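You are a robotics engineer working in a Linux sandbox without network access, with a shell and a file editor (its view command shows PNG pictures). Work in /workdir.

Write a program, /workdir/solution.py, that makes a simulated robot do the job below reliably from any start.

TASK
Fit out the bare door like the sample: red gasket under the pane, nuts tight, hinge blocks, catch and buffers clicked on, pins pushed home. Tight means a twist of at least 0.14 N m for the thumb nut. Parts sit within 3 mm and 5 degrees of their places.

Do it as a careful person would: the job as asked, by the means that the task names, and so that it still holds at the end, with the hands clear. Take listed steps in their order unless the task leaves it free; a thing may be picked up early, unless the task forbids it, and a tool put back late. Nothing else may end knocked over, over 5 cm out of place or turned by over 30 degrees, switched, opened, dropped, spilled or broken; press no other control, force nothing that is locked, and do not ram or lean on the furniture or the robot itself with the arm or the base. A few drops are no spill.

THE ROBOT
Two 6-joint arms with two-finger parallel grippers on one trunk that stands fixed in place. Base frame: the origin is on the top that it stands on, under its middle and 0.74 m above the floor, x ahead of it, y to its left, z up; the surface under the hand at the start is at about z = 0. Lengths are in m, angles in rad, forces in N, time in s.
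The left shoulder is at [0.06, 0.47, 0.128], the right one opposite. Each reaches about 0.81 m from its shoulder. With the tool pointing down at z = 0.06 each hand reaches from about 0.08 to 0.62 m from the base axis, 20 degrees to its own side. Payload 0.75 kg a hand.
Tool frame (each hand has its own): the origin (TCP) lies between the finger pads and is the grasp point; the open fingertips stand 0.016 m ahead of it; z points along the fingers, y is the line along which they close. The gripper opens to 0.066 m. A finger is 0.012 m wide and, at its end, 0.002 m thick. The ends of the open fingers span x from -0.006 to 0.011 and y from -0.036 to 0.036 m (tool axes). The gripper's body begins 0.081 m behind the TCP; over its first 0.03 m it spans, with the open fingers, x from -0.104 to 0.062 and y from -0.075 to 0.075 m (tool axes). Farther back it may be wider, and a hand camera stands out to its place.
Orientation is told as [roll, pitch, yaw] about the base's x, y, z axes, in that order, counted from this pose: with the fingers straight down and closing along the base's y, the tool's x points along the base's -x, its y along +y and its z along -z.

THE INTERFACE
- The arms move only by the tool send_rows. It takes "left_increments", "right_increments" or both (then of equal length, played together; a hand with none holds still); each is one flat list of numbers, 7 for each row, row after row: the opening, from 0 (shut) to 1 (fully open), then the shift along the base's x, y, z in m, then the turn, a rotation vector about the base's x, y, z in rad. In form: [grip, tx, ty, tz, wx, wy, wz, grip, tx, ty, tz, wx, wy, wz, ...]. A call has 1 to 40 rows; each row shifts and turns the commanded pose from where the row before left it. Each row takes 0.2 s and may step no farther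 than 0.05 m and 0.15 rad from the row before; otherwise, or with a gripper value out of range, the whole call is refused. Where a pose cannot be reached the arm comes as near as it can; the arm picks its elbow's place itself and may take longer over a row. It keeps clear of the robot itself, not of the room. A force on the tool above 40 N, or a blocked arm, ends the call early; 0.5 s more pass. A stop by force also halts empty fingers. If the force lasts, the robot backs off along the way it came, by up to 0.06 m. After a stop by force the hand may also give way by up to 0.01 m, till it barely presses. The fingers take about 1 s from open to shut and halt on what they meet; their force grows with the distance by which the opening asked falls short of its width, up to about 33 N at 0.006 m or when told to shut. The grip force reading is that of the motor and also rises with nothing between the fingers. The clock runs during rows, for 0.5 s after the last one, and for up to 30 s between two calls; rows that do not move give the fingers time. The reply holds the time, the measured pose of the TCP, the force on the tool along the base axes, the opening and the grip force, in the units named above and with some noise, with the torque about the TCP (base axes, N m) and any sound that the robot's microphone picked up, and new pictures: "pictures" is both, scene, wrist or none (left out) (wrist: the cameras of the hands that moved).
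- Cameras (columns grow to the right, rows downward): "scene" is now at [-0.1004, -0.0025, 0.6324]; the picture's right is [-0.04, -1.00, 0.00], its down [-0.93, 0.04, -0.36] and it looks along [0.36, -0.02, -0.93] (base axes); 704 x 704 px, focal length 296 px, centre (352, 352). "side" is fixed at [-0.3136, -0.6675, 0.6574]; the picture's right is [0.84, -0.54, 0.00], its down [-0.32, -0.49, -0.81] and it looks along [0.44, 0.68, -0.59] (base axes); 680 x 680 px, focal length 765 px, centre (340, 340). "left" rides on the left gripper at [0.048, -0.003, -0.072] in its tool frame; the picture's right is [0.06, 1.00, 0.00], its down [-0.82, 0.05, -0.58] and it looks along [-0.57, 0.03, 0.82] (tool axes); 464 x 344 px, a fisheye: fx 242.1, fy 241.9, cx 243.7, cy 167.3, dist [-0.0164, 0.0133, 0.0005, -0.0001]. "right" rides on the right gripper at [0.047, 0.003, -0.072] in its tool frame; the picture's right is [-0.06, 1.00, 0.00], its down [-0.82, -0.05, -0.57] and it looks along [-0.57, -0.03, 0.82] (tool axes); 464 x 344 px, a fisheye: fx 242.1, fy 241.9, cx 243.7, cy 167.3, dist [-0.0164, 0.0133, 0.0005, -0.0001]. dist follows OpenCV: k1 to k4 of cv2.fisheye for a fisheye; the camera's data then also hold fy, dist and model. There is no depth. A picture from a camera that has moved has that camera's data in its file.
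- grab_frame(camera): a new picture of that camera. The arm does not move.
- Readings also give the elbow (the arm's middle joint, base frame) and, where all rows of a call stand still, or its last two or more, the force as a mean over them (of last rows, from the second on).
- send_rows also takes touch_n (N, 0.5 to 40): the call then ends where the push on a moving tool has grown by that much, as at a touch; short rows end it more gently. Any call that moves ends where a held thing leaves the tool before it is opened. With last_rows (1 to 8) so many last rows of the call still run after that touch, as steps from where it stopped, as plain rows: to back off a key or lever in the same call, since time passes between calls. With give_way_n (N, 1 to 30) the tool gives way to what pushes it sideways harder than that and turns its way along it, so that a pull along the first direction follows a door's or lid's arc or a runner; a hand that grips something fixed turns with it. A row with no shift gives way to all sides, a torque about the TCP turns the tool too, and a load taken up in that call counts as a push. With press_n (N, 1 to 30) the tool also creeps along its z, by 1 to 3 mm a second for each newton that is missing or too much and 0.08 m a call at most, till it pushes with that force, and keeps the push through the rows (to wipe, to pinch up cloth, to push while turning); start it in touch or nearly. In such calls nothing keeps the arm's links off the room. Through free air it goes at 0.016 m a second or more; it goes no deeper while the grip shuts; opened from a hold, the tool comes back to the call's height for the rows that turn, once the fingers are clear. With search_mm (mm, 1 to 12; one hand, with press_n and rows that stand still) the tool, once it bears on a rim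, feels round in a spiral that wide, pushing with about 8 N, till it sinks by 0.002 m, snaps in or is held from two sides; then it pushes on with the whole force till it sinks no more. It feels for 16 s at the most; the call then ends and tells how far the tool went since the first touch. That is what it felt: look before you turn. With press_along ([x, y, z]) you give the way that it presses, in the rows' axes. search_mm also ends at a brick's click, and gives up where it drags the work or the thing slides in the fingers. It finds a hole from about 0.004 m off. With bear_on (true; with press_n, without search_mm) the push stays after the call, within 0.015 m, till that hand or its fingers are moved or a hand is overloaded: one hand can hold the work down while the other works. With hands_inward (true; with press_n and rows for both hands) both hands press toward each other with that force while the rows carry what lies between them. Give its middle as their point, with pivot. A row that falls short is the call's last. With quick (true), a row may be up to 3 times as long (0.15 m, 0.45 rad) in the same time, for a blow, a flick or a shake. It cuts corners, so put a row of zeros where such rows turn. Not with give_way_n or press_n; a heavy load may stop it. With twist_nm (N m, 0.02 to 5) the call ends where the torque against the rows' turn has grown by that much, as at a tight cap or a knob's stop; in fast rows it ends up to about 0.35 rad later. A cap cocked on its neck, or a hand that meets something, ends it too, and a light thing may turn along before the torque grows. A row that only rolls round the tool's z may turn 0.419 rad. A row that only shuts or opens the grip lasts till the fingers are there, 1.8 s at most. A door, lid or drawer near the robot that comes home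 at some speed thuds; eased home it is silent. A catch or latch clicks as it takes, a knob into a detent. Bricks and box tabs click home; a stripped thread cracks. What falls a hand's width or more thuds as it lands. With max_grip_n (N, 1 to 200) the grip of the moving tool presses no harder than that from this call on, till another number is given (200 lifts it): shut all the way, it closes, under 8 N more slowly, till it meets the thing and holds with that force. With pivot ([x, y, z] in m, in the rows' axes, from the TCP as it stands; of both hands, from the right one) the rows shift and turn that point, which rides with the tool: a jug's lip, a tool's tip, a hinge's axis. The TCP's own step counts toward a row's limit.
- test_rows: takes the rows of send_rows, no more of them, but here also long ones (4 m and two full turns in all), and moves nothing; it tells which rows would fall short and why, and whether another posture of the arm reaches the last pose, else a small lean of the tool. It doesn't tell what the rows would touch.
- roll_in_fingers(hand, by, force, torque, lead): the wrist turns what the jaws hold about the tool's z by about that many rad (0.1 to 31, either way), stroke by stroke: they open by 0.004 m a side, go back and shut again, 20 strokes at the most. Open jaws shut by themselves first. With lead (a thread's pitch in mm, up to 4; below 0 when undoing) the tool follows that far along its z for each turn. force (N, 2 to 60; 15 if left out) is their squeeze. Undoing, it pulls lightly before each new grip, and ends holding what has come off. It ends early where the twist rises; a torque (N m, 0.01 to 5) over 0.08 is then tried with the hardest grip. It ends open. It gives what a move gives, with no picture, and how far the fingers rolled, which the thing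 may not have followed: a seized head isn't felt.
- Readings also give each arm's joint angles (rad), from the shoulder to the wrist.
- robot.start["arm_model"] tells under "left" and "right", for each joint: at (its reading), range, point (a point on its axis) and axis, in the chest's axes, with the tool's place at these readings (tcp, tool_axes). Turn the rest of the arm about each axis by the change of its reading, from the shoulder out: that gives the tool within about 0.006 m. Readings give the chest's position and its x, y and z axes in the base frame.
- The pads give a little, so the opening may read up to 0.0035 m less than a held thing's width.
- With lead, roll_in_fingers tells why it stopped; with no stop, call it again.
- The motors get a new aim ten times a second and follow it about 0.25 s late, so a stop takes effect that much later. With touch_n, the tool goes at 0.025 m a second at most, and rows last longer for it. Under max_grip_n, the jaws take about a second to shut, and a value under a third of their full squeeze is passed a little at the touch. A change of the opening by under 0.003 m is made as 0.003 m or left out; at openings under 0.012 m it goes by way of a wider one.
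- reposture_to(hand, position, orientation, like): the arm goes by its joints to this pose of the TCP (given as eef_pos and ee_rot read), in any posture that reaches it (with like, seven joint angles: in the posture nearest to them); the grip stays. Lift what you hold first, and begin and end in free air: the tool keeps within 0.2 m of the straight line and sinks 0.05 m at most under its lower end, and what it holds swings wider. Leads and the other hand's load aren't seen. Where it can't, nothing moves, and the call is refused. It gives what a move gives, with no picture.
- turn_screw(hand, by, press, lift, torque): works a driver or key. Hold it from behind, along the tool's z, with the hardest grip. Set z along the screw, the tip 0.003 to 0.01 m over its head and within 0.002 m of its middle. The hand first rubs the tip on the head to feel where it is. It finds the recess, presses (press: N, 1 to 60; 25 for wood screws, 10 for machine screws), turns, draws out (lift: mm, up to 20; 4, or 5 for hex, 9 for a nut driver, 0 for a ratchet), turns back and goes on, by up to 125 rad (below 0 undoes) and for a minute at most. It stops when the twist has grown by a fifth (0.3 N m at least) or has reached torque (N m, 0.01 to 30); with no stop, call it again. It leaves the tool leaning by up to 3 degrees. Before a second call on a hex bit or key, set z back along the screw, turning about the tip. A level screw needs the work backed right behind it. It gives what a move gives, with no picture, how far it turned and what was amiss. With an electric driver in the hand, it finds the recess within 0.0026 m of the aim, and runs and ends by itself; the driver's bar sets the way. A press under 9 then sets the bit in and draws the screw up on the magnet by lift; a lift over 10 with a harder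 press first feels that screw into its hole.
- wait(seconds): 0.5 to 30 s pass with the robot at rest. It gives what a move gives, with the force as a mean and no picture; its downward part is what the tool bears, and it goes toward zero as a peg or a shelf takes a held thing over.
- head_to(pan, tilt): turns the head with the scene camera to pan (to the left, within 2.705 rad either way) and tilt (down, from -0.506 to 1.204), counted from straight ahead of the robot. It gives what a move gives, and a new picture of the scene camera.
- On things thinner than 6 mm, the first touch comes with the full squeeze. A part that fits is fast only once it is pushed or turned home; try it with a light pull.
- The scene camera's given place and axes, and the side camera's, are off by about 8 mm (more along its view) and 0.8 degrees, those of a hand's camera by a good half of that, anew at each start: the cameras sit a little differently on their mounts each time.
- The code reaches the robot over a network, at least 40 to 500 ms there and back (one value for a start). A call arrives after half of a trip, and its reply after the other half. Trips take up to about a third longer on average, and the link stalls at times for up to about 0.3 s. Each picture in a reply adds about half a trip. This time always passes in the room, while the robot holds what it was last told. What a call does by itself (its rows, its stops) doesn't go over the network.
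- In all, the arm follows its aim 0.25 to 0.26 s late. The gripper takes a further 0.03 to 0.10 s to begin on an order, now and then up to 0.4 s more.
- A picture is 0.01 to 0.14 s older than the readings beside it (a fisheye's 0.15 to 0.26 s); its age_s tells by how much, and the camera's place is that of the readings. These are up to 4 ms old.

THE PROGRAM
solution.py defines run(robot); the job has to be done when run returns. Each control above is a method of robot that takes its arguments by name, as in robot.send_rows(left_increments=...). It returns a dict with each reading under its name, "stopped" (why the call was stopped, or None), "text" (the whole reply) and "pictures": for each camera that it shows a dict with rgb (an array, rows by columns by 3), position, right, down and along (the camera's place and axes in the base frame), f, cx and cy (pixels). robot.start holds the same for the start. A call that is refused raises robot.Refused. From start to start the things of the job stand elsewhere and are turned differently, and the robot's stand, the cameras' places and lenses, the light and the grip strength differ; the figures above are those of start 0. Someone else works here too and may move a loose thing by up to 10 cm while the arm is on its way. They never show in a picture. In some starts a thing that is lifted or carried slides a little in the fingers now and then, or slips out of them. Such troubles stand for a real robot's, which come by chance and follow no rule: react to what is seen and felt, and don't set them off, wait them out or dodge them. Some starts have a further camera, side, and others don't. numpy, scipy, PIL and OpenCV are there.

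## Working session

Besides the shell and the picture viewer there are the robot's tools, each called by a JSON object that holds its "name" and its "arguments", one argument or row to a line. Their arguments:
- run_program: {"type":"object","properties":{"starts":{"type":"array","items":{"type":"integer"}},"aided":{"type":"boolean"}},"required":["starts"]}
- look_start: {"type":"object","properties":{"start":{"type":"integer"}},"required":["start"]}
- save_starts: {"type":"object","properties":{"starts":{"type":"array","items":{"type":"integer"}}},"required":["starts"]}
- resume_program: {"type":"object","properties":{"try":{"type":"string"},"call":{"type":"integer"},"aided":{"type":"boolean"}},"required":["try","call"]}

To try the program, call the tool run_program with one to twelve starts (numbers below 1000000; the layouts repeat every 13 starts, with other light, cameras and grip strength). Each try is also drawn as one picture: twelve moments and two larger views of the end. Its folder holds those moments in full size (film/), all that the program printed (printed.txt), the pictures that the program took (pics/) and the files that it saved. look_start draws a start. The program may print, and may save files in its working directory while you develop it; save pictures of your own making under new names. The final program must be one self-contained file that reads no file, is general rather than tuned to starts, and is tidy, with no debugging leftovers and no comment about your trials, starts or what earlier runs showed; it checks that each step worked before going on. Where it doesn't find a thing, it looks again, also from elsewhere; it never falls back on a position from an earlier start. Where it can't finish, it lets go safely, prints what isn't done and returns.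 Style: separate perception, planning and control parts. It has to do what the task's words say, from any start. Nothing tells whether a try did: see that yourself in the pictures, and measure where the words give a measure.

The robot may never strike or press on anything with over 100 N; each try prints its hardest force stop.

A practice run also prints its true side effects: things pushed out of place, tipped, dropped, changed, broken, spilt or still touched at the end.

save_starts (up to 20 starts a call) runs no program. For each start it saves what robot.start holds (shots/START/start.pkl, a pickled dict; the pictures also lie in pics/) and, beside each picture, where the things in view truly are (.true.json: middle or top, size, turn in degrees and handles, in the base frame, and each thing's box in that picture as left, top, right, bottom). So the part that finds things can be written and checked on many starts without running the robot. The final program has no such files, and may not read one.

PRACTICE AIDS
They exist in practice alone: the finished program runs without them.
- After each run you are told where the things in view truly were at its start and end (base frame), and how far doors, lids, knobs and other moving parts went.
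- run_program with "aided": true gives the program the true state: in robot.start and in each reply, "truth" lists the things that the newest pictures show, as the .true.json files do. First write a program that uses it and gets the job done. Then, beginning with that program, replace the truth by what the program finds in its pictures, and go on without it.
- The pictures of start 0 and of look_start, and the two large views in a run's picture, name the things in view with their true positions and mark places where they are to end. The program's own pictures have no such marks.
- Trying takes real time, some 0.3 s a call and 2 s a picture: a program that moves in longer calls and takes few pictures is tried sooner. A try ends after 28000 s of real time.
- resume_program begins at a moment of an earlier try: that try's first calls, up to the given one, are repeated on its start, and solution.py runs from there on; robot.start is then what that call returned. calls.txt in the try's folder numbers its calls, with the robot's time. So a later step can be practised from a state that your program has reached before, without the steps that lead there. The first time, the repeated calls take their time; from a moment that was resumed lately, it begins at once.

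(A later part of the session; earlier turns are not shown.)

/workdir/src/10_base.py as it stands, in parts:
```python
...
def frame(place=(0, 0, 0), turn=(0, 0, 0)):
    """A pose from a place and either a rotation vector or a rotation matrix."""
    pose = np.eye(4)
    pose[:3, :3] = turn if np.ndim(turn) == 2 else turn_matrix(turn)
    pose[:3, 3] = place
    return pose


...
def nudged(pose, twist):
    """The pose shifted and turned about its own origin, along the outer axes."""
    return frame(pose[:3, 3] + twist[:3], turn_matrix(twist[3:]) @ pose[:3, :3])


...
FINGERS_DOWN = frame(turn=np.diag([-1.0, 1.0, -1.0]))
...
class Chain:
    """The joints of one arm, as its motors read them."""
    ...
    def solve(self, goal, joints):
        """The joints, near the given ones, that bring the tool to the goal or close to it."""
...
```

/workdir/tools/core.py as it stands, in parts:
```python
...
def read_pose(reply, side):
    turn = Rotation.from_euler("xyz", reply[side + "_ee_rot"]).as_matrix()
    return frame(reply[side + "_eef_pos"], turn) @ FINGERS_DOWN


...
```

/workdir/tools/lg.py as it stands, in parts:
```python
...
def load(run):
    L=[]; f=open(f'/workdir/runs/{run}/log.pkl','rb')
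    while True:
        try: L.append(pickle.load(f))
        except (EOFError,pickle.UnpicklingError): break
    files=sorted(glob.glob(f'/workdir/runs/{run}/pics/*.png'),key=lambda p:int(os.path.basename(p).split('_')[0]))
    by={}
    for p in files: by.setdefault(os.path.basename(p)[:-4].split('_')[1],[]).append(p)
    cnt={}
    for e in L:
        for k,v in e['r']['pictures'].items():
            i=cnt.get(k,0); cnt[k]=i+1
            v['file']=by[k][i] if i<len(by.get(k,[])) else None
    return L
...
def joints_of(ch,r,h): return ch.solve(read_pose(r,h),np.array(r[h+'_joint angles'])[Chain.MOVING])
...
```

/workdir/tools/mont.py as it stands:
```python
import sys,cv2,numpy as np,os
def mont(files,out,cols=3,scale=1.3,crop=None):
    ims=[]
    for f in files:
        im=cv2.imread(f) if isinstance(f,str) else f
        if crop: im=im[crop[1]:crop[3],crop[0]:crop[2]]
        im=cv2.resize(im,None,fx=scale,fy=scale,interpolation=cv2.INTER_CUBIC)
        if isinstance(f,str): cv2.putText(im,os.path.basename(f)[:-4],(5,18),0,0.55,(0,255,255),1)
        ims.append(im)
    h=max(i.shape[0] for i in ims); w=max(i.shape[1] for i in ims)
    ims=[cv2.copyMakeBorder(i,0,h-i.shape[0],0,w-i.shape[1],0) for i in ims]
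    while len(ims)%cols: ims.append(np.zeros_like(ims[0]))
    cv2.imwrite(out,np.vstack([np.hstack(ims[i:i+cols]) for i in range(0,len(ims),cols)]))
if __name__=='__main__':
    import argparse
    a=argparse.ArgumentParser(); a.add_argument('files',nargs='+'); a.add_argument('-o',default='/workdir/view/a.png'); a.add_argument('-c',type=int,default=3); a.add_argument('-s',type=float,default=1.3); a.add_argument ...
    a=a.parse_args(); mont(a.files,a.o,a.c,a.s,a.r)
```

{"name": "run_program", "arguments": {
  "starts": [0,1,2,4,5,7],
  "aided": true
}}

```text
start 0: the program ran to its end; ended at 350 s after 186 calls; force stops 1, the hardest at 40 N; side effects: none; picture: runs/006_start0/film.png
truly, at the start (base frame, m): bare housing door middle [0.207, -0.029, 0.016], turned -96.0 degrees; window gasket middle [0.308, 0.232, 0.018], turned -62.0 degrees; laser window pane middle [0.382, 0.272, 0.019], turned -62.0 degrees; glazing bar middle [0.019, 0.29, 0.004], turned -99.0 degrees; glazing bar middle [0.138, 0.234, 0.004], turned -97.0 degrees; hinge pin middle [0.297, -0.264, 0.02], turned 106.0 degrees; hinge pin middle [0.339, -0.267, 0.02], turned 94.0 degrees; thumb nut middle [-0.011, -0.111, 0.007], turned -58.0 degrees; thumb nut middle [0.054, -0.254, 0.007], turned -83.0 degrees; thumb nut middle [0.057, -0.203, 0.007], turned -127.0 degrees; thumb nut middle [-0.004, -0.26, 0.007], turned -123.0 degrees; hinge block middle [0.061, -0.106, 0.016], turned -89.0 degrees; hinge block middle [0.161, -0.287, 0.016], turned -116.0 degrees; magnetic catch middle [0.141, -0.368, 0.009], turned -59.0 degrees; rubber buffer middle [0.126, -0.227, 0.009], turned -89.0 degrees; rubber buffer middle [0.102, -0.271, 0.009], turned -64.0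 degrees
truly, at the end (base frame, m): bare housing door middle [0.193, 0.017, 0.016], turned -82.0 degrees; window gasket middle [0.193, 0.017, 0.004], turned -82.0 degrees; laser window pane middle [0.198, -0.009, 0.012], turned -86.0 degrees; glazing bar middle [0.161, -0.044, 0.012], turned -83.0 degrees; glazing bar middle [0.243, -0.032, 0.012], turned -81.0 degrees; hinge pin middle [0.297, -0.264, 0.02], turned 106.0 degrees; hinge pin middle [0.339, -0.267, 0.02], turned 94.0 degrees; thumb nut middle [-0.011, -0.111, 0.007], turned -58.0 degrees; thumb nut middle [0.054, -0.254, 0.007], turned -83.0 degrees; thumb nut middle [0.189, -0.096, 0.009], turned 47.0 degrees; thumb nut middle [-0.004, -0.26, 0.007], turned -123.0 degrees; hinge block middle [0.061, -0.106, 0.016], turned -89.0 degrees; hinge block middle [0.161, -0.287, 0.016], turned -116.0 degrees; magnetic catch middle [0.141, -0.368, 0.009], turned -59.0 degrees; rubber buffer middle [0.126, -0.227, 0.009], turned -89.0 degrees; rubber buffer middle [0.102, -0.271, 0.009], turned -64.0 degrees

start 1: the program ran to its end; ended at 279 s after 156 calls; force stops 0; side effects: none; picture: runs/006_start1/film.png
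truly, at the start (base frame, m): bare housing door middle [0.194, 0.075, 0.016], turned -111.0 degrees; window gasket middle [0.233, 0.345, 0.018], turned -91.0 degrees; laser window pane middle [0.317, 0.343, 0.019], turned -91.0 degrees; glazing bar middle [0.01, 0.279, 0.004], turned -107.0 degrees; glazing bar middle [0.124, 0.332, 0.004], turned -63.0 degrees; hinge pin middle [0.248, -0.2, 0.02], turned 70.0 degrees; hinge pin middle [0.28, -0.226, 0.02], turned 58.0 degrees; thumb nut middle [0.047, -0.167, 0.007], turned -96.0 degrees; thumb nut middle [0.049, -0.08, 0.007], turned -113.0 degrees; thumb nut middle [0.041, -0.209, 0.007], turned -115.0 degrees; thumb nut middle [0.028, -0.311, 0.007], turned -110.0 degrees; hinge block middle [0.236, -0.096, 0.016], turned -83.0 degrees; hinge block middle [0.153, -0.207, 0.016], turned -87.0 degrees; magnetic catch middle [0.149, -0.34, 0.009], turned -97.0 degrees; rubber buffer middle [0.105, -0.095, 0.009], turned -55.0 degrees; rubber buffer middle [0.091, -0.222, 0.009], turned -83.0 degrees
truly, at the end (base frame, m): bare housing door middle [0.257, 0.189, 0.038], turned -68.0 degrees; window gasket middle [0.26, 0.19, 0.027], turned 112.0 degrees; laser window pane middle [0.193, 0.073, 0.012], turned 75.0 degrees; glazing bar middle [0.16, 0.088, 0.004], turned -106.0 degrees; glazing bar middle [0.228, 0.058, 0.015], turned -106.0 degrees; hinge pin middle [0.248, -0.2, 0.02], turned 70.0 degrees; hinge pin middle [0.28, -0.226, 0.02], turned 58.0 degrees; thumb nut middle [0.047, -0.167, 0.007], turned -96.0 degrees; thumb nut middle [0.048, -0.08, 0.007], turned -113.0 degrees; thumb nut middle [0.041, -0.209, 0.007], turned -115.0 degrees; thumb nut middle [0.028, -0.311, 0.007], turned -110.0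 degrees; hinge block middle [0.236, -0.096, 0.016], turned -83.0 degrees; hinge block middle [0.153, -0.207, 0.016], turned -87.0 degrees; magnetic catch middle [0.149, -0.34, 0.009], turned -97.0 degrees; rubber buffer middle [0.105, -0.095, 0.009], turned -55.0 degrees; rubber buffer middle [0.091, -0.222, 0.009], turned -83.0 degrees

start 2: the program ran to its end; ended at 194 s after 84 calls; force stops 0; side effects: door is still touched; door gasket is still touched; picture: runs/006_start2/film.png
truly, at the start (base frame, m): bare housing door middle [0.177, 0.019, 0.016], turned -70.0 degrees; window gasket middle [0.174, 0.273, 0.018], turned -97.0 degrees; laser window pane middle [0.257, 0.262, 0.019], turned -97.0 degrees; glazing bar middle [0.005, 0.163, 0.004], turned -100.0 degrees; glazing bar middle [0.092, 0.256, 0.004], turned -95.0 degrees; hinge pin middle [0.291, -0.256, 0.02], turned 118.0 degrees; hinge pin middle [0.332, -0.25, 0.02], turned 106.0 degrees; thumb nut middle [0.03, -0.164, 0.007], turned -88.0 degrees; thumb nut middle [0.004, -0.247, 0.007], turned -105.0 degrees; thumb nut middle [0.06, -0.219, 0.007], turned -75.0 degrees; thumb nut middle [-0.013, -0.293, 0.007], turned -64.0 degrees; hinge block middle [0.202, -0.168, 0.016], turned -113.0 degrees; hinge block middle [0.216, -0.302, 0.016], turned -86.0 degrees; magnetic catch middle [0.169, -0.273, 0.009], turned -75.0 degrees; rubber buffer middle [0.018, -0.079, 0.009], turned -99.0 degrees; rubber buffer middle [0.122, -0.178, 0.009], turned -109.0 degrees
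truly, at the end (base frame, m): bare housing door middle [0.29, 0.625, 0.205], turned 29.0 degrees; window gasket middle [0.289, 0.624, 0.193], turned 29.0 degrees; laser window pane middle [0.257, 0.262, 0.019], turned -97.0 degrees; glazing bar middle [0.005, 0.163, 0.004], turned -100.0 degrees; glazing bar middle [0.092, 0.256, 0.004], turned -95.0 degrees; hinge pin middle [0.291, -0.256, 0.02], turned 118.0 degrees; hinge pin middle [0.332, -0.25, 0.02], turned 106.0 degrees; thumb nut middle [0.03, -0.164, 0.007], turned -88.0 degrees; thumb nut middle [0.004, -0.247, 0.007], turned -105.0 degrees; thumb nut middle [0.16, -0.028, 0.007], turned 161.0 degrees; thumb nut middle [-0.013, -0.293, 0.007], turned -64.0 degrees; hinge block middle [0.202, -0.168, 0.016], turned -113.0 degrees; hinge block middle [0.216, -0.302, 0.016], turned -86.0 degrees; magnetic catch middle [0.169, -0.273, 0.009], turned -75.0 degrees; rubber buffer middle [0.018, -0.079, 0.009], turned -99.0 degrees; rubber buffer middle [0.122, -0.178, 0.009], turned -109.0 degrees

start 4: the program ran to its end; ended at 205 s after 123 calls; force stops 1, the hardest at 40 N; side effects: none; picture: runs/006_start4/film.png
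truly, at the start (base frame, m): bare housing door middle [0.151, 0.055, 0.016], turned -98.0 degrees; window gasket middle [0.231, 0.344, 0.018], turned -115.0 degrees; laser window pane middle [0.307, 0.308, 0.019], turned -115.0 degrees; glazing bar middle [0.014, 0.3, 0.004], turned -120.0 degrees; glazing bar middle [0.092, 0.283, 0.004], turned -99.0 degrees; hinge pin middle [0.335, -0.18, 0.02], turned 64.0 degrees; hinge pin middle [0.364, -0.209, 0.02], turned 52.0 degrees; thumb nut middle [0.007, -0.105, 0.007], turned -89.0 degrees; thumb nut middle [0.053, -0.116, 0.007], turned -79.0 degrees; thumb nut middle [-0.002, -0.158, 0.007], turned -116.0 degrees; thumb nut middle [-0.007, -0.321, 0.007], turned -84.0 degrees; hinge block middle [0.293, -0.094, 0.016], turned -91.0 degrees; hinge block middle [0.191, -0.191, 0.016], turned -103.0 degrees; magnetic catch middle [0.149, -0.247, 0.009], turned -112.0 degrees; rubber buffer middle [0.033, -0.067, 0.009], turned -82.0 degrees; rubber buffer middle [0.076, -0.221, 0.009], turned -125.0 degrees
truly, at the end (base frame, m): bare housing door middle [0.15, 0.045, 0.016], turned -99.0 degrees; window gasket middle [0.231, 0.344, 0.018], turned -115.0 degrees; laser window pane middle [0.307, 0.308, 0.019], turned -115.0 degrees; glazing bar middle [0.014, 0.3, 0.004], turned -120.0 degrees; glazing bar middle [0.092, 0.283, 0.004], turned -99.0 degrees; hinge pin middle [0.335, -0.18, 0.02], turned 64.0 degrees; hinge pin middle [0.364, -0.209, 0.02], turned 52.0 degrees; thumb nut middle [0.007, -0.105, 0.007], turned -89.0 degrees; thumb nut middle [0.053, -0.116, 0.007], turned -79.0 degrees; thumb nut middle [-0.002, -0.158, 0.007], turned -116.0 degrees; thumb nut middle [-0.007, -0.321, 0.007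], turned -84.0 degrees; hinge block middle [0.193, -0.025, 0.014], turned -98.0 degrees; hinge block middle [0.191, -0.191, 0.016], turned -103.0 degrees; magnetic catch middle [0.094, 0.054, 0.012], turned -101.0 degrees; rubber buffer middle [0.033, -0.067, 0.009], turned -82.0 degrees; rubber buffer middle [0.134, -0.057, 0.011], turned -87.0 degrees

start 5: the program ran to its end; ended at 301 s after 114 calls; force stops 0; side effects: none; picture: runs/006_start5/film.png
truly, at the start (base frame, m): bare housing door middle [0.158, -0.026, 0.016], turned -102.0 degrees; window gasket middle [0.163, 0.233, 0.018], turned -89.0 degrees; laser window pane middle [0.247, 0.234, 0.019], turned -89.0 degrees; glazing bar middle [-0.01, 0.268, 0.004], turned -103.0 degrees; glazing bar middle [0.066, 0.194, 0.004], turned -116.0 degrees; hinge pin middle [0.239, -0.252, 0.02], turned 99.0 degrees; hinge pin middle [0.279, -0.259, 0.02], turned 87.0 degrees; thumb nut middle [0.027, -0.113, 0.007], turned -99.0 degrees; thumb nut middle [0.01, -0.215, 0.007], turned -74.0 degrees; thumb nut middle [0.046, -0.283, 0.007], turned -98.0 degrees; thumb nut middle [0.044, -0.34, 0.007], turned -54.0 degrees; hinge block middle [0.137, -0.194, 0.016], turned -62.0 degrees; hinge block middle [0.185, -0.303, 0.016], turned -100.0 degrees; magnetic catch middle [0.149, -0.367, 0.009], turned -80.0 degrees; rubber buffer middle [0.052, -0.194, 0.009], turned -73.0 degrees; rubber buffer middle [0.039, -0.149, 0.009], turned -84.0 degrees
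truly, at the end (base frame, m): bare housing door middle [0.16, -0.046, 0.016], turned -109.0 degrees; window gasket middle [0.163, 0.233, 0.018], turned -89.0 degrees; laser window pane middle [0.247, 0.234, 0.019], turned -89.0 degrees; glazing bar middle [-0.01, 0.268, 0.004], turned -103.0 degrees; glazing bar middle [0.066, 0.194, 0.004], turned -116.0 degrees; hinge pin middle [0.193, -0.12, 0.007], turned 106.0 degrees; hinge pin middle [0.278, -0.26, 0.02], turned 4.0 degrees; thumb nut middle [0.027, -0.113, 0.007], turned -99.0 degrees; thumb nut middle [0.01, -0.215, 0.007], turned -74.0 degrees; thumb nut middle [0.046, -0.283, 0.007], turned -98.0 degrees; thumb nut middle [0.044, -0.34, 0.007], turned -54.0 degrees; hinge block middle [0.137, -0.194, 0.016], turned -62.0 degrees; hinge block middle [0.177, -0.155, 0.018], turned -109.0 degrees; magnetic catch middle [0.149, -0.367, 0.009], turned -80.0 degrees; rubber buffer middle [0.126, -0.144, 0.011], turned -41.0 degrees; rubber buffer middle [0.039, -0.149, 0.009], turned -84.0 degrees

start 7: the program ran to its end; ended at 404 s after 157 calls; force stops 0; side effects: none; picture: runs/006_start7/film.png
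truly, at the start (base frame, m): bare housing door middle [0.217, 0.053, 0.016], turned -79.0 degrees; window gasket middle [0.211, 0.304, 0.018], turned -79.0 degrees; laser window pane middle [0.293, 0.32, 0.019], turned -79.0 degrees; glazing bar middle [0.005, 0.224, 0.004], turned -88.0 degrees; glazing bar middle [0.046, 0.191, 0.004], turned -92.0 degrees; hinge pin middle [0.284, -0.216, 0.02], turned 107.0 degrees; hinge pin middle [0.325, -0.218, 0.02], turned 95.0 degrees; thumb nut middle [0.02, -0.096, 0.007], turned -90.0 degrees; thumb nut middle [0.061, -0.215, 0.007], turned -86.0 degrees; thumb nut middle [-0.017, -0.194, 0.007], turned -90.0 degrees; thumb nut middle [0.057, -0.268, 0.007], turned -93.0 degrees; hinge block middle [0.171, -0.15, 0.016], turned -99.0 degrees; hinge block middle [0.134, -0.157, 0.016], turned -99.0 degrees; magnetic catch middle [0.203, -0.335, 0.009], turned -111.0 degrees; rubber buffer middle [0.058, -0.15, 0.009], turned -94.0 degrees; rubber buffer middle [0.139, -0.245, 0.009], turned -118.0 degrees
truly, at the end (base frame, m): bare housing door middle [0.209, 0.047, 0.016], turned -84.0 degrees; window gasket middle [0.211, 0.304, 0.018], turned -79.0 degrees; laser window pane middle [0.293, 0.32, 0.019], turned -79.0 degrees; glazing bar middle [0.005, 0.224, 0.004], turned -88.0 degrees; glazing bar middle [0.046, 0.191, 0.004], turned -92.0 degrees; hinge pin middle [0.269, -0.019, 0.025], turned -39.0 degrees; hinge pin middle [0.324, -0.218, 0.02], turned 12.0 degrees; thumb nut middle [0.02, -0.096, 0.007], turned -90.0 degrees; thumb nut middle [0.061, -0.215, 0.007], turned -86.0 degrees; thumb nut middle [-0.017, -0.194, 0.007], turned -90.0 degrees; thumb nut middle [0.057, -0.268, 0.007], turned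 -93.0 degrees; hinge block middle [0.271, -0.044, 0.02], turned -84.0 degrees; hinge block middle [0.134, -0.157, 0.016], turned -99.0 degrees; magnetic catch middle [0.152, 0.041, 0.011], turned -84.0 degrees; rubber buffer middle [0.058, -0.15, 0.009], turned -94.0 degrees; rubber buffer middle [0.22, -0.056, 0.012], turned -114.0 degrees
```

```bash
cd /workdir; sed -n '/truth/,$p' runs/006_start0/notes.txt | head -75 | cut -c1-200
```

```text
[17 68s] truth [0.207, -0.029, 0.016] -96.0 est [206.3 -30.6 -96.5]
[18 72s] gasket look1 sur 1 share 0.99 [ 42   0  21   0  66   0  30]
[20 76s] gasket look2 sur 1 share 1.00 [ 59   0   0   0  62   0  30] [-0.0 -0.0  0.0  0.0  0.0  0.4]
[21 77s]      aim [ 0.0 18.0  0.0  0.3 -8.4  1.0] [-6.4 -8.6] 6.2
[22 78s]      aim [ 0.0 14.5  0.0  1.1 -3.8  1.3] [-7.7 -7.9] 5.0
[23 79s]      aim [ 0.0 10.8  0.0 -0.8  6.0 -7.3] [-4.8 -4.8] 3.8
[24 80s]      aim [ 0.0 10.9  0.0 -3.6 -2.5  3.9] [-7.1 -2.6] 3.8
[25 81s]      aim [ 0.0 10.7  0.0 -3.8 -4.5 18.1] [-6.2 -2.9] 3.7
[26 82s]      aim [  0.0  11.3   0.0   5.3  -0.1 -15.6] [-6.1 -3.2] 3.9
[27 83s]      aim [  0.0  10.0   0.0   0.2   4.2   3.2] [-6.0 -3.8] 3.5
[28 84s]      aim [ 0.0 10.5  0.0 -6.9 -1.5 12.7] [-7.1 -0.9] 3.6
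[29 84s]      aim [  0.0   9.9   0.0   6.6  -1.3 -10.2] [-6.0 -3.2] 3.4
[31 86s]   grasp miss [ 0.7  1.1 -0.7 -1.3 -3.8  8.4]
[32 89s]   width 33.3 force 3.1 miss [ 0.6  0.5 -0.1 -4.5 -4.1  8.5]
[33 91s]   held [ 0.1  0.8  0.2 -1.5 -5.9 -8.5] NONE  w 31.0
[35 94s]   door sur 2 share 0.76 [ 21   0  49  45  16  16  46  14] [-0.0 -0.3  0.3  1.3  2.7  2.9]
[36 96s]   door sur 1 share 0.93 [ 52   0  40  39  13   2  46  17] [-0.0 -0.0 -0.7 -0.3  0.2  0.4]
[36 96s]   held NONE 
[37 97s]      aim [ 0.0 11.0  0.0  1.5 -6.0  0.5] [-8.0 -4.7] 5.8
[38 98s]      aim [ 0.0 -0.3  0.0  0.1 -4.1  2.3] [ 2.3  2.1] -0.2
[39 99s]      aim [ 0.0  5.3  0.0 -0.0  1.5 -0.8] [-0.3  1.8] 2.8
[40 100s]      aim [ 0.0  7.0  0.0 -0.3  3.6 -1.7] [-1.9  1.7] 3.7
[41 101s]      aim [ 0.0  8.9  0.0 -0.8  4.5 -1.6] [-2.6  2.1] 4.7
[42 102s]      aim [ 0.0 10.5  0.0 -2.4 -1.3 -1.7] [-2.9 -0.9] 5.5
[43 102s]      aim [ 0.0 11.1  0.0 -0.1 -2.1 -4.2] [-4.7 -0.6] 5.8
[44 103s]      aim [ 0.0 13.9  0.0  0.1 -0.5 -4.2] [-6.7 -0.4] 7.3
[44 103s]   aimed      miss [ -0.4   1.4 -17.3   6.3   3.4  -4.2] F [-0.3  2.5 -2.2] w 31.0
[45 105s]   dipped     miss [-1.4  2.1 -8.7  3.3  4.0 -6.6] F [-0.8  3.7  1.1] w 31.0
[46 106s]   down       miss [ 0.2 -0.3 -2.2  0.8 -1.2  6.8] F [ 2.4 -6.4  3.5] w 31.3
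[47 107s]   down       miss [ 0.6 -0.4 -0.4  1.6 -1.4  1.6] F [-0.4 -0.4  5.0] w 31.3
[50 115s]   after: door NONE [ 0.0  0.0  0.0  0.0  0.0  0.0]
[51 120s] pane look1 sur 0 share 1.00 [ 33   0  30   0  66   0  18]
[53 124s] pane look2 sur 1 share 0.99 [ 58   0   0   0  63   0  30] [ 0.3  0.3  0.0  0.0  0.0 -0.7]
[54 125s]      aim [ 0.0 16.0  0.0 -0.4 -6.8  6.3] [-3.1 -3.3] 6.1
[55 126s]      aim [ 0.0 12.8  0.0  1.2 -3.1 -3.9] [ 0.5 -4.4] 4.9
[56 127s]      aim [ 0.0  8.4  0.0  1.4 -3.6 -6.0] [ 0.5 -3.9] 3.2
[57 128s]      aim [ 0.0  8.5  0.0 -2.1  2.7 -2.4] [ 0.8 -4.4] 3.2
[58 129s]      aim [ 0.0  8.7  0.0  2.7 -2.8  2.3] [ 1.9 -6.7] 3.3
[59 130s]      aim [ 0.0  8.4  0.0  4.2 -1.6  1.3] [ 3.3 -5.5] 3.2
[60 130s]      aim [ 0.0  7.7  0.0 -1.3  5.0  2.1] [ 2.4 -5.0] 2.9
[61 131s]      aim [ 0.0  7.6  0.0  1.8 -0.8  2.6] [ 3.4 -3.5] 2.9
[62 132s]   grasp miss [-0.9 -0.0 -1.0  3.8 -0.1  1.5]
[63 134s]   width 51.0 force 33.2 miss [ 0.6 -1.0  0.1 -1.2 -8.1  0.5]
[64 136s]   held [-1.1  0.0 -0.1 -6.6 -4.9 -0.5] sur 1 share 0.98 [ 47   0   0   0  52   0  30] [-0.6  0.1 -0.5 -4.0  2.9 -2.6] w 51.0
[66 139s]   door NONE [ 0.0  0.0  0.0  0.0  0.0  0.0]
[66 139s]   door again NONE [ 0.0  0.0  0.0  0.0  0.0  0.0]
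[67 140s]   door NONE [ 0.0  0.0  0.0  0.0  0.0  0.0]
[67 140s]   door again sur 30 share 0.34 [  6   0  28  22] [   1.5    6.0   -1.0    0.5   -1.2 -238.6]
[67 140s]   held sur 19 share 0.36 [ 46   0   0   0   2   0   0] [ -0.2   0.9  -1.0  -1.6 -24.6  71.6]
[68 142s]      aim [  0.0  33.4   0.0  47.9  19.6 -22.6] [ -3.6 -37.5] 17.6
[69 143s]      aim [ 0.0 13.1  0.0 -7.4 18.8  1.5] [-4.1  4.9] 6.9
[70 144s]      aim [ 0.0 12.8  0.0 -8.4 18.7  1.8] [-3.9  4.9] 6.7
[71 145s]      aim [ 0.0 12.5  0.0 -9.0 14.0  3.3] [-4.9  3.2] 6.6
[72 146s]      aim [ 0.0 12.6  0.0 -8.6  7.9  3.6] [-4.8  2.0] 6.6
[73 147s]      aim [ 0.0 12.4  0.0 -8.2  6.5  3.5] [-5.2  1.9] 6.5
[74 148s]      aim [ 0.0 12.4  0.0 -8.3  5.3  2.6] [-6.3  4.0] 6.5
[75 148s]      aim [ 0.0 12.2  0.0 -8.1 -0.4 -1.1] [-8.0  7.7] 6.4
[76 149s]      aim [ 0.0 12.4  0.0 -7.9 -2.1 -2.0] [-8.9 11.7] 6.4
[77 150s]   aimed      miss [  1.3   1.3 -12.5   1.7   9.9  -4.4] F [  2.0 -13.5  21.5] w 51.0
[78 152s]   dipped     miss [  1.2   1.1 -12.4   0.5  11.8  -6.3] F [ 1.1 -8.5 26.4] w 51.0
[79 153s]   > send_rows STOP:stopped in row 4 (left hand): the force on the tool passed its limit at 40 N (the readings are from after the stop); the commanded pose is now the measured one stops so fa
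[79 153s]   down       miss [  1.3   1.6 -11.2   3.0   7.0  -3.6] F [ 1.9 -3.8 -0.1] w 51.0
[81 155s]   > send_rows  stops so far: 1, the hardest at 40 N
[82 157s]   > send_rows  stops so far: 1, the hardest at 40 N
[82 157s]   after: door sur 2 share 0.48 [  0   0  52  41] [-1.0  0.2  0.0  0.0  0.0 12.8]
[83 161s]   > send_rows  stops so far: 1, the hardest at 40 N
[83 161s] glazing bar look1 sur 1 share 0.84 [ 131    0    9    0  148    0   28]
[85 166s]   > send_rows  stops so far: 1, the hardest at 40 N
[85 166s] glazing bar look2 sur 7 share 0.72 [ 112    0    0    0  113    0    0] [ 0.5 -0.2  0.0  0.0  0.0 -3.9]
[86 167s]   > send_rows  stops so far: 1, the hardest at 40 N
[86 167s]      aim [  0.0  24.1   0.0   6.3 -13.3  -8.0] [-9.9 -3.7] 6.1
[87 168s]   > send_rows  stops so far: 1, the hardest at 40 N
[87 168s]      aim [ 0.0 21.5  0.0  1.8  1.7 -3.7] [-8.2 -3.2] 5.5
[88 170s]   > send_rows  stops so far: 1, the hardest at 40 N
[88 170s]   grasp miss [-0.7  0.8 -0.5 -0.2 -5.4 -1.5]
```

```bash
cd /workdir; cat > tools/pics.py <<'E'
from lg import *
from mont import mont
import argparse
a=argparse.ArgumentParser(); a.add_argument('items',nargs='+'); a.add_argument('-c',type=int,default=4); a.add_argument('-s',type=float,default=0.9); a.add_argument('-r',type=int,nargs=4); a.add_argument('-g',type=float,default=0.8)
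a=a.parse_args(); ims=[]
for it in a.items:
    run,sel=it.split(':'); L=load(run.replace('_','_start') if 'start' not in run else run)
    want=set()
    for s in sel.split(','):
        lo,_,hi=s.partition('-'); want|=set(range(int(lo),int(hi or lo)+1))
    for e in L:
        if e['n'] in want:
            for k,v in e['r']['pictures'].items():
                im=cv2.imread(v['file']); im=(255*(im/255.)**a.g).astype(np.uint8)
                if k=='scene': im=im[170:514,120:584]
                if a.r: im=im[a.r[1]:a.r[3],a.r[0]:a.r[2]]
                im=cv2.resize(im,None,fx=a.s,fy=a.s,interpolation=cv2.INTER_CUBIC); cv2.putText(im,f"{run}:{e['n']}",(3,im.shape[0]-5),0,0.5,(0,255,255),1); ims.append(im)
mont(ims,'/workdir/view/a.png',min(a.c,len(ims)),1.0)
E
./py tools/pics.py 006_0:18-62 -r 0 0 464 260 -s 0.85
```

```text
(no output)
```

View /workdir/view/a.png

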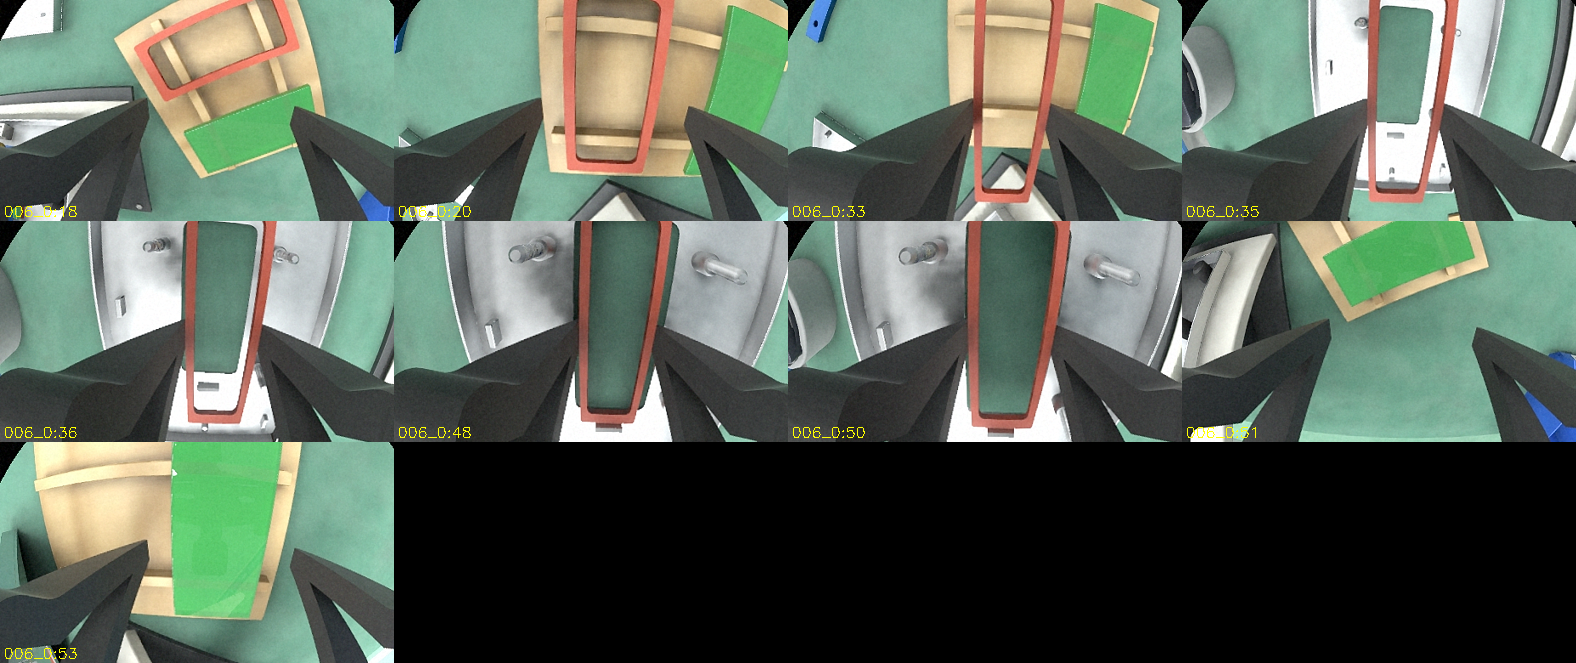

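```bash
cd /workdir; cat > /tmp/t3.py <<'E'
from lg import *
L=load(sys.argv[1]); h=sys.argv[2]; lo,hi=map(int,sys.argv[3:5]); st=L[0]['r']; ch=Chain(st,h); cmd=read_pose(st,h); q=joints_of(ch,st,h); c=q
cmd=frame(cmd[:3,3]+[0,0,0.008],FINGERS_DOWN[:3,:3]); raw=np.array(st[h+'_joint angles'])[Chain.MOVING]
for e in L[1:]:
    rows=e['kw'].get(h+'_increments')
    if rows is None or e['name']!='send_rows': continue
    rows=np.array(rows).reshape(-1,7); c0=c
    for r in rows: cmd=nudged(cmd,r[1:]); c=ch.solve(cmd,c)
    qn=joints_of(ch,e['r'],h); rn=np.array(e['r'][h+'_joint angles'])[Chain.MOVING]
    if lo<=e['n']<=hi: print('%3d r%2d'%(e['n'],len(rows)),'dc',np.round((c-c0)*1e3).astype(int),'dq',np.round((qn-q)*1e3).astype(int),'draw',np.round((rn-raw)*1e3).astype(int),'c-q',np.round((c-qn)*1e3).astype(int))
    q=qn; raw=rn
E
./py /tmp/t3.py 006_start0 left 20 62
```

```text
 20 r14 dc [   58    28   167   -13  -190 -1029] dq [   58    28   149   -15  -189 -1019] draw [   57    27   148   -12  -189 -1021] c-q [ 5 -7  1 -1 -2  1]
 21 r 2 dc [  3  39  25  -1 -59  17] dq [  1  39  24   1 -56   3] draw [  2  41  23  -2 -56   6] c-q [ 6 -7  3 -2 -4 15]
 22 r 1 dc [ 0  0  0  0 -8  0] dq [ 1  4  0 -2 -4  1] draw [ 2  3  2  0 -5  0] c-q [  6 -11   3   0  -9  13]
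 23 r 1 dc [ 0  0  0  4 -4  0] dq [  0   1   4   2 -16   8] draw [  0   2   1   0 -14   8] c-q [  5 -12   0   2   3   5]
 24 r 1 dc [  0   0   0   0   9 -18] dq [ 2  0  0 -1  9 -6] draw [ 0  0  0  0  9 -8] c-q [  3 -12   0   3   3  -6]
 25 r 1 dc [ 0  0  0 -7 -6  0] dq [ -1   0   0   1   2 -15] draw [  2   0   0   0   1 -13] c-q [  4 -12   0  -5  -4   9]
 26 r 1 dc [ 0  0  0 -4 -4 29] dq [ 0 -1  1 -9 -5 33] draw [ 0  0  2 -8 -5 34] c-q [  4 -11  -1   0  -3   5]
 27 r 1 dc [  0   0   0   8   0 -27] dq [  0   2  -1   6  -3 -20] draw [  0   0   0   5  -5 -20] c-q [  5 -13   0   3   0  -2]
 28 r 1 dc [ 0  0  0  0  7  0] dq [ 2 -1  1  3  4 -5] draw [  0   0   0   7   5 -10] c-q [  3 -12  -1  -1   3   3]
 29 r 1 dc [  0   0   0 -10  -4  24] dq [ -1   1   0 -11   0  20] draw [  0   0   0 -14   0  24] c-q [  4 -12  -1   0  -2   7]
 30 r 1 dc [  0   0   0  10  -1 -21] dq [  1  -1   1   6  -4 -12] draw [  0   0   0   7  -3 -14] c-q [  3 -11  -2   4   1  -2]
 31 r 2 dc [  0  10   0   0   0   0] dq [ 0  9 -1  6  2 -8] draw [ 0  7  0  5  2 -8] c-q [  3 -10  -1  -2  -1   6]
 32 r 1 dc [ 0  0  0  0  0  0] dq [ 0  2  0 -3  1  1] draw [ 0  2  0  0  0  1] c-q [  3 -11  -1   1  -2   5]
 33 r 6 dc [   0 -127 -104    0  196    0] dq [   0 -108  -93   -1  193   -2] draw [   1 -107  -92   -3  193   -1] c-q [  2 -30 -13   2   1   7]
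 35 r11 dc [ 518  602 -912   -2  345  -76] dq [ 519  581 -904    0  339  -69] draw [ 519  580 -906    0  341  -68] c-q [  1  -9 -21   1   6  -1]
 36 r 4 dc [ -14   33  103    3 -131  -15] dq [ -10   36   81    2 -124  -14] draw [ -11   36   82    1 -124  -16] c-q [ -4 -12   1   2   0  -2]
 37 r 3 dc [ 13  20  37  -1 -55   0] dq [  4  22  29   1 -46  -2] draw [  4  21  31   2 -49  -2] c-q [  6 -14   9   0  -9   0]
 38 r 1 dc [  1 -25  13  -3 -21  13] dq [  2   2  17  -3 -21   1] draw [  2   4  14  -3 -19   2] c-q [  5 -42   4   0  -8  12]
 39 r 1 dc [ -7  -4 -19   5   1   1] dq [ 0 -4 -4  0 -2  3] draw [ 0 -4 -2  0 -2  3] c-q [ -2 -42 -11   5  -5  10]
 40 r 1 dc [ 0  0  0  0  3  0] dq [ 0  0 -2  0  1  1] draw [ 0  0 -3  0  0  0] c-q [ -2 -41  -9   5  -3   9]
 41 r 1 dc [ 0  0  0  0  4  0] dq [ 0 -1 -1  0  0  0] draw [ 0 -2  0  0  2  0] c-q [ -2 -40  -8   5   1   8]
 42 r 1 dc [ 0  0  0  0  5  0] dq [-1 -1 -2  4  7 -2] draw [ 0  0 -2  3  7  0] c-q [ -1 -39  -7   0  -2  10]
 43 r 1 dc [ 0  0  0 -5 -4  0] dq [ 0  1 -2 -3  4  3] draw [ 0 -1 -2 -2  0  2] c-q [ -1 -40  -4  -2 -10   7]
 44 r 1 dc [ 0  0  0  0 -2  0] dq [ 0 -1 -3 -1  1  0] draw [ 0  0 -3  0  3  2] c-q [ -1 -38  -2  -1 -13   6]
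 45 r 3 dc [  0  43   1   0   0   0] dq [ -1  16   1  -1 -14   2] draw [  0  17   0  -3 -12   0] c-q [ -1 -11  -2   1   0   4]
 46 r 2 dc [  3   2  32   6 -14 -18] dq [  0   1  21   4 -18 -15] draw [  0  -2  23   5 -19 -12] c-q [  2 -10   8   2   4   1]
 47 r 2 dc [ 3  7  2 -4 -8 18] dq [ 0  1  4  0 -6  6] draw [ 0  2  5  0 -7  3] c-q [ 4 -4  6 -3  2 13]
 49 r 1 dc [ 0  0  0  0  0  0] dq [-1  2  1 -4  1  5] draw [-2  2 -2 -3  1  7] c-q [ 5 -6  5  1  1  8]
 50 r10 dc [   0 -102 -161    1  228  -11] dq [   2  -51 -128    2  225   -2] draw [   2  -51 -127    1  226   -3] c-q [  3 -57 -28   0   4  -1]
 51 r18 dc [-761 -464  646  -26 -210  948] dq [-752 -492  620  -28 -206  944] draw [-753 -494  621  -28 -208  944] c-q [ -6 -28  -3   3   1   3]
 53 r14 dc [   32    63   197    29  -214 -1075] dq [   23    41   194    27  -207 -1066] draw [   25    42   194    27  -208 -1065] c-q [ 3 -6  1  4 -6 -6]
 54 r 2 dc [ -9  33  28   3 -65  -2] dq [  0  30  31   2 -71  -6] draw [ -2  30  31   1 -71  -5] c-q [-5 -4 -2  5 -1 -2]
 55 r 1 dc [ 0  0  0  0 -7 17] dq [-2  2  1  3 -5  6] draw [-2  3  2  4 -4  3] c-q [-3 -6 -3  2 -2 10]
 56 r 1 dc [ 0  0  0  1 -3  0] dq [ 0  4  0 -1  0  3] draw [ 0  4  0  0  0  2] c-q [ -4 -10  -4   4  -5   7]
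 57 r 1 dc [  0   0   0   2  -4 -17] dq [ 0  0  0  4 -6 -5] draw [ 0  0  0  5 -7 -5] c-q [ -3 -11  -4   1  -3  -5]
 58 r 1 dc [ 0  0  0 -5  6  0] dq [-1  1 -1 -2  8 -7] draw [ 0  0  0 -3  5 -5] c-q [ -2 -11  -2  -2  -5   2]
 59 r 1 dc [ 0  0  0  6 -6  0] dq [ 0 -1  2 -1 -4  0] draw [ 0  0  0 -2 -1  0] c-q [ -2 -10  -4   5  -7   2]
 60 r 1 dc [ 0  0  0  4 -2  0] dq [ 1  1  0  5 -7  0] draw [-2  2  0  5 -7  0] c-q [ -2 -11  -4   4  -2   2]
 61 r 1 dc [ 0  0  0 -4  8  0] dq [ 0 -1  2 -3  4  0] draw [ 0  0  0 -3  5  0] c-q [ -2 -10  -5   3   2   2]
 62 r 1 dc [ 0  8  0  0  0  0] dq [-1  6 -1  0 -1  2] draw [ 0  3  0  0  0  2] c-q [-2 -9 -4  3  3  0]
```

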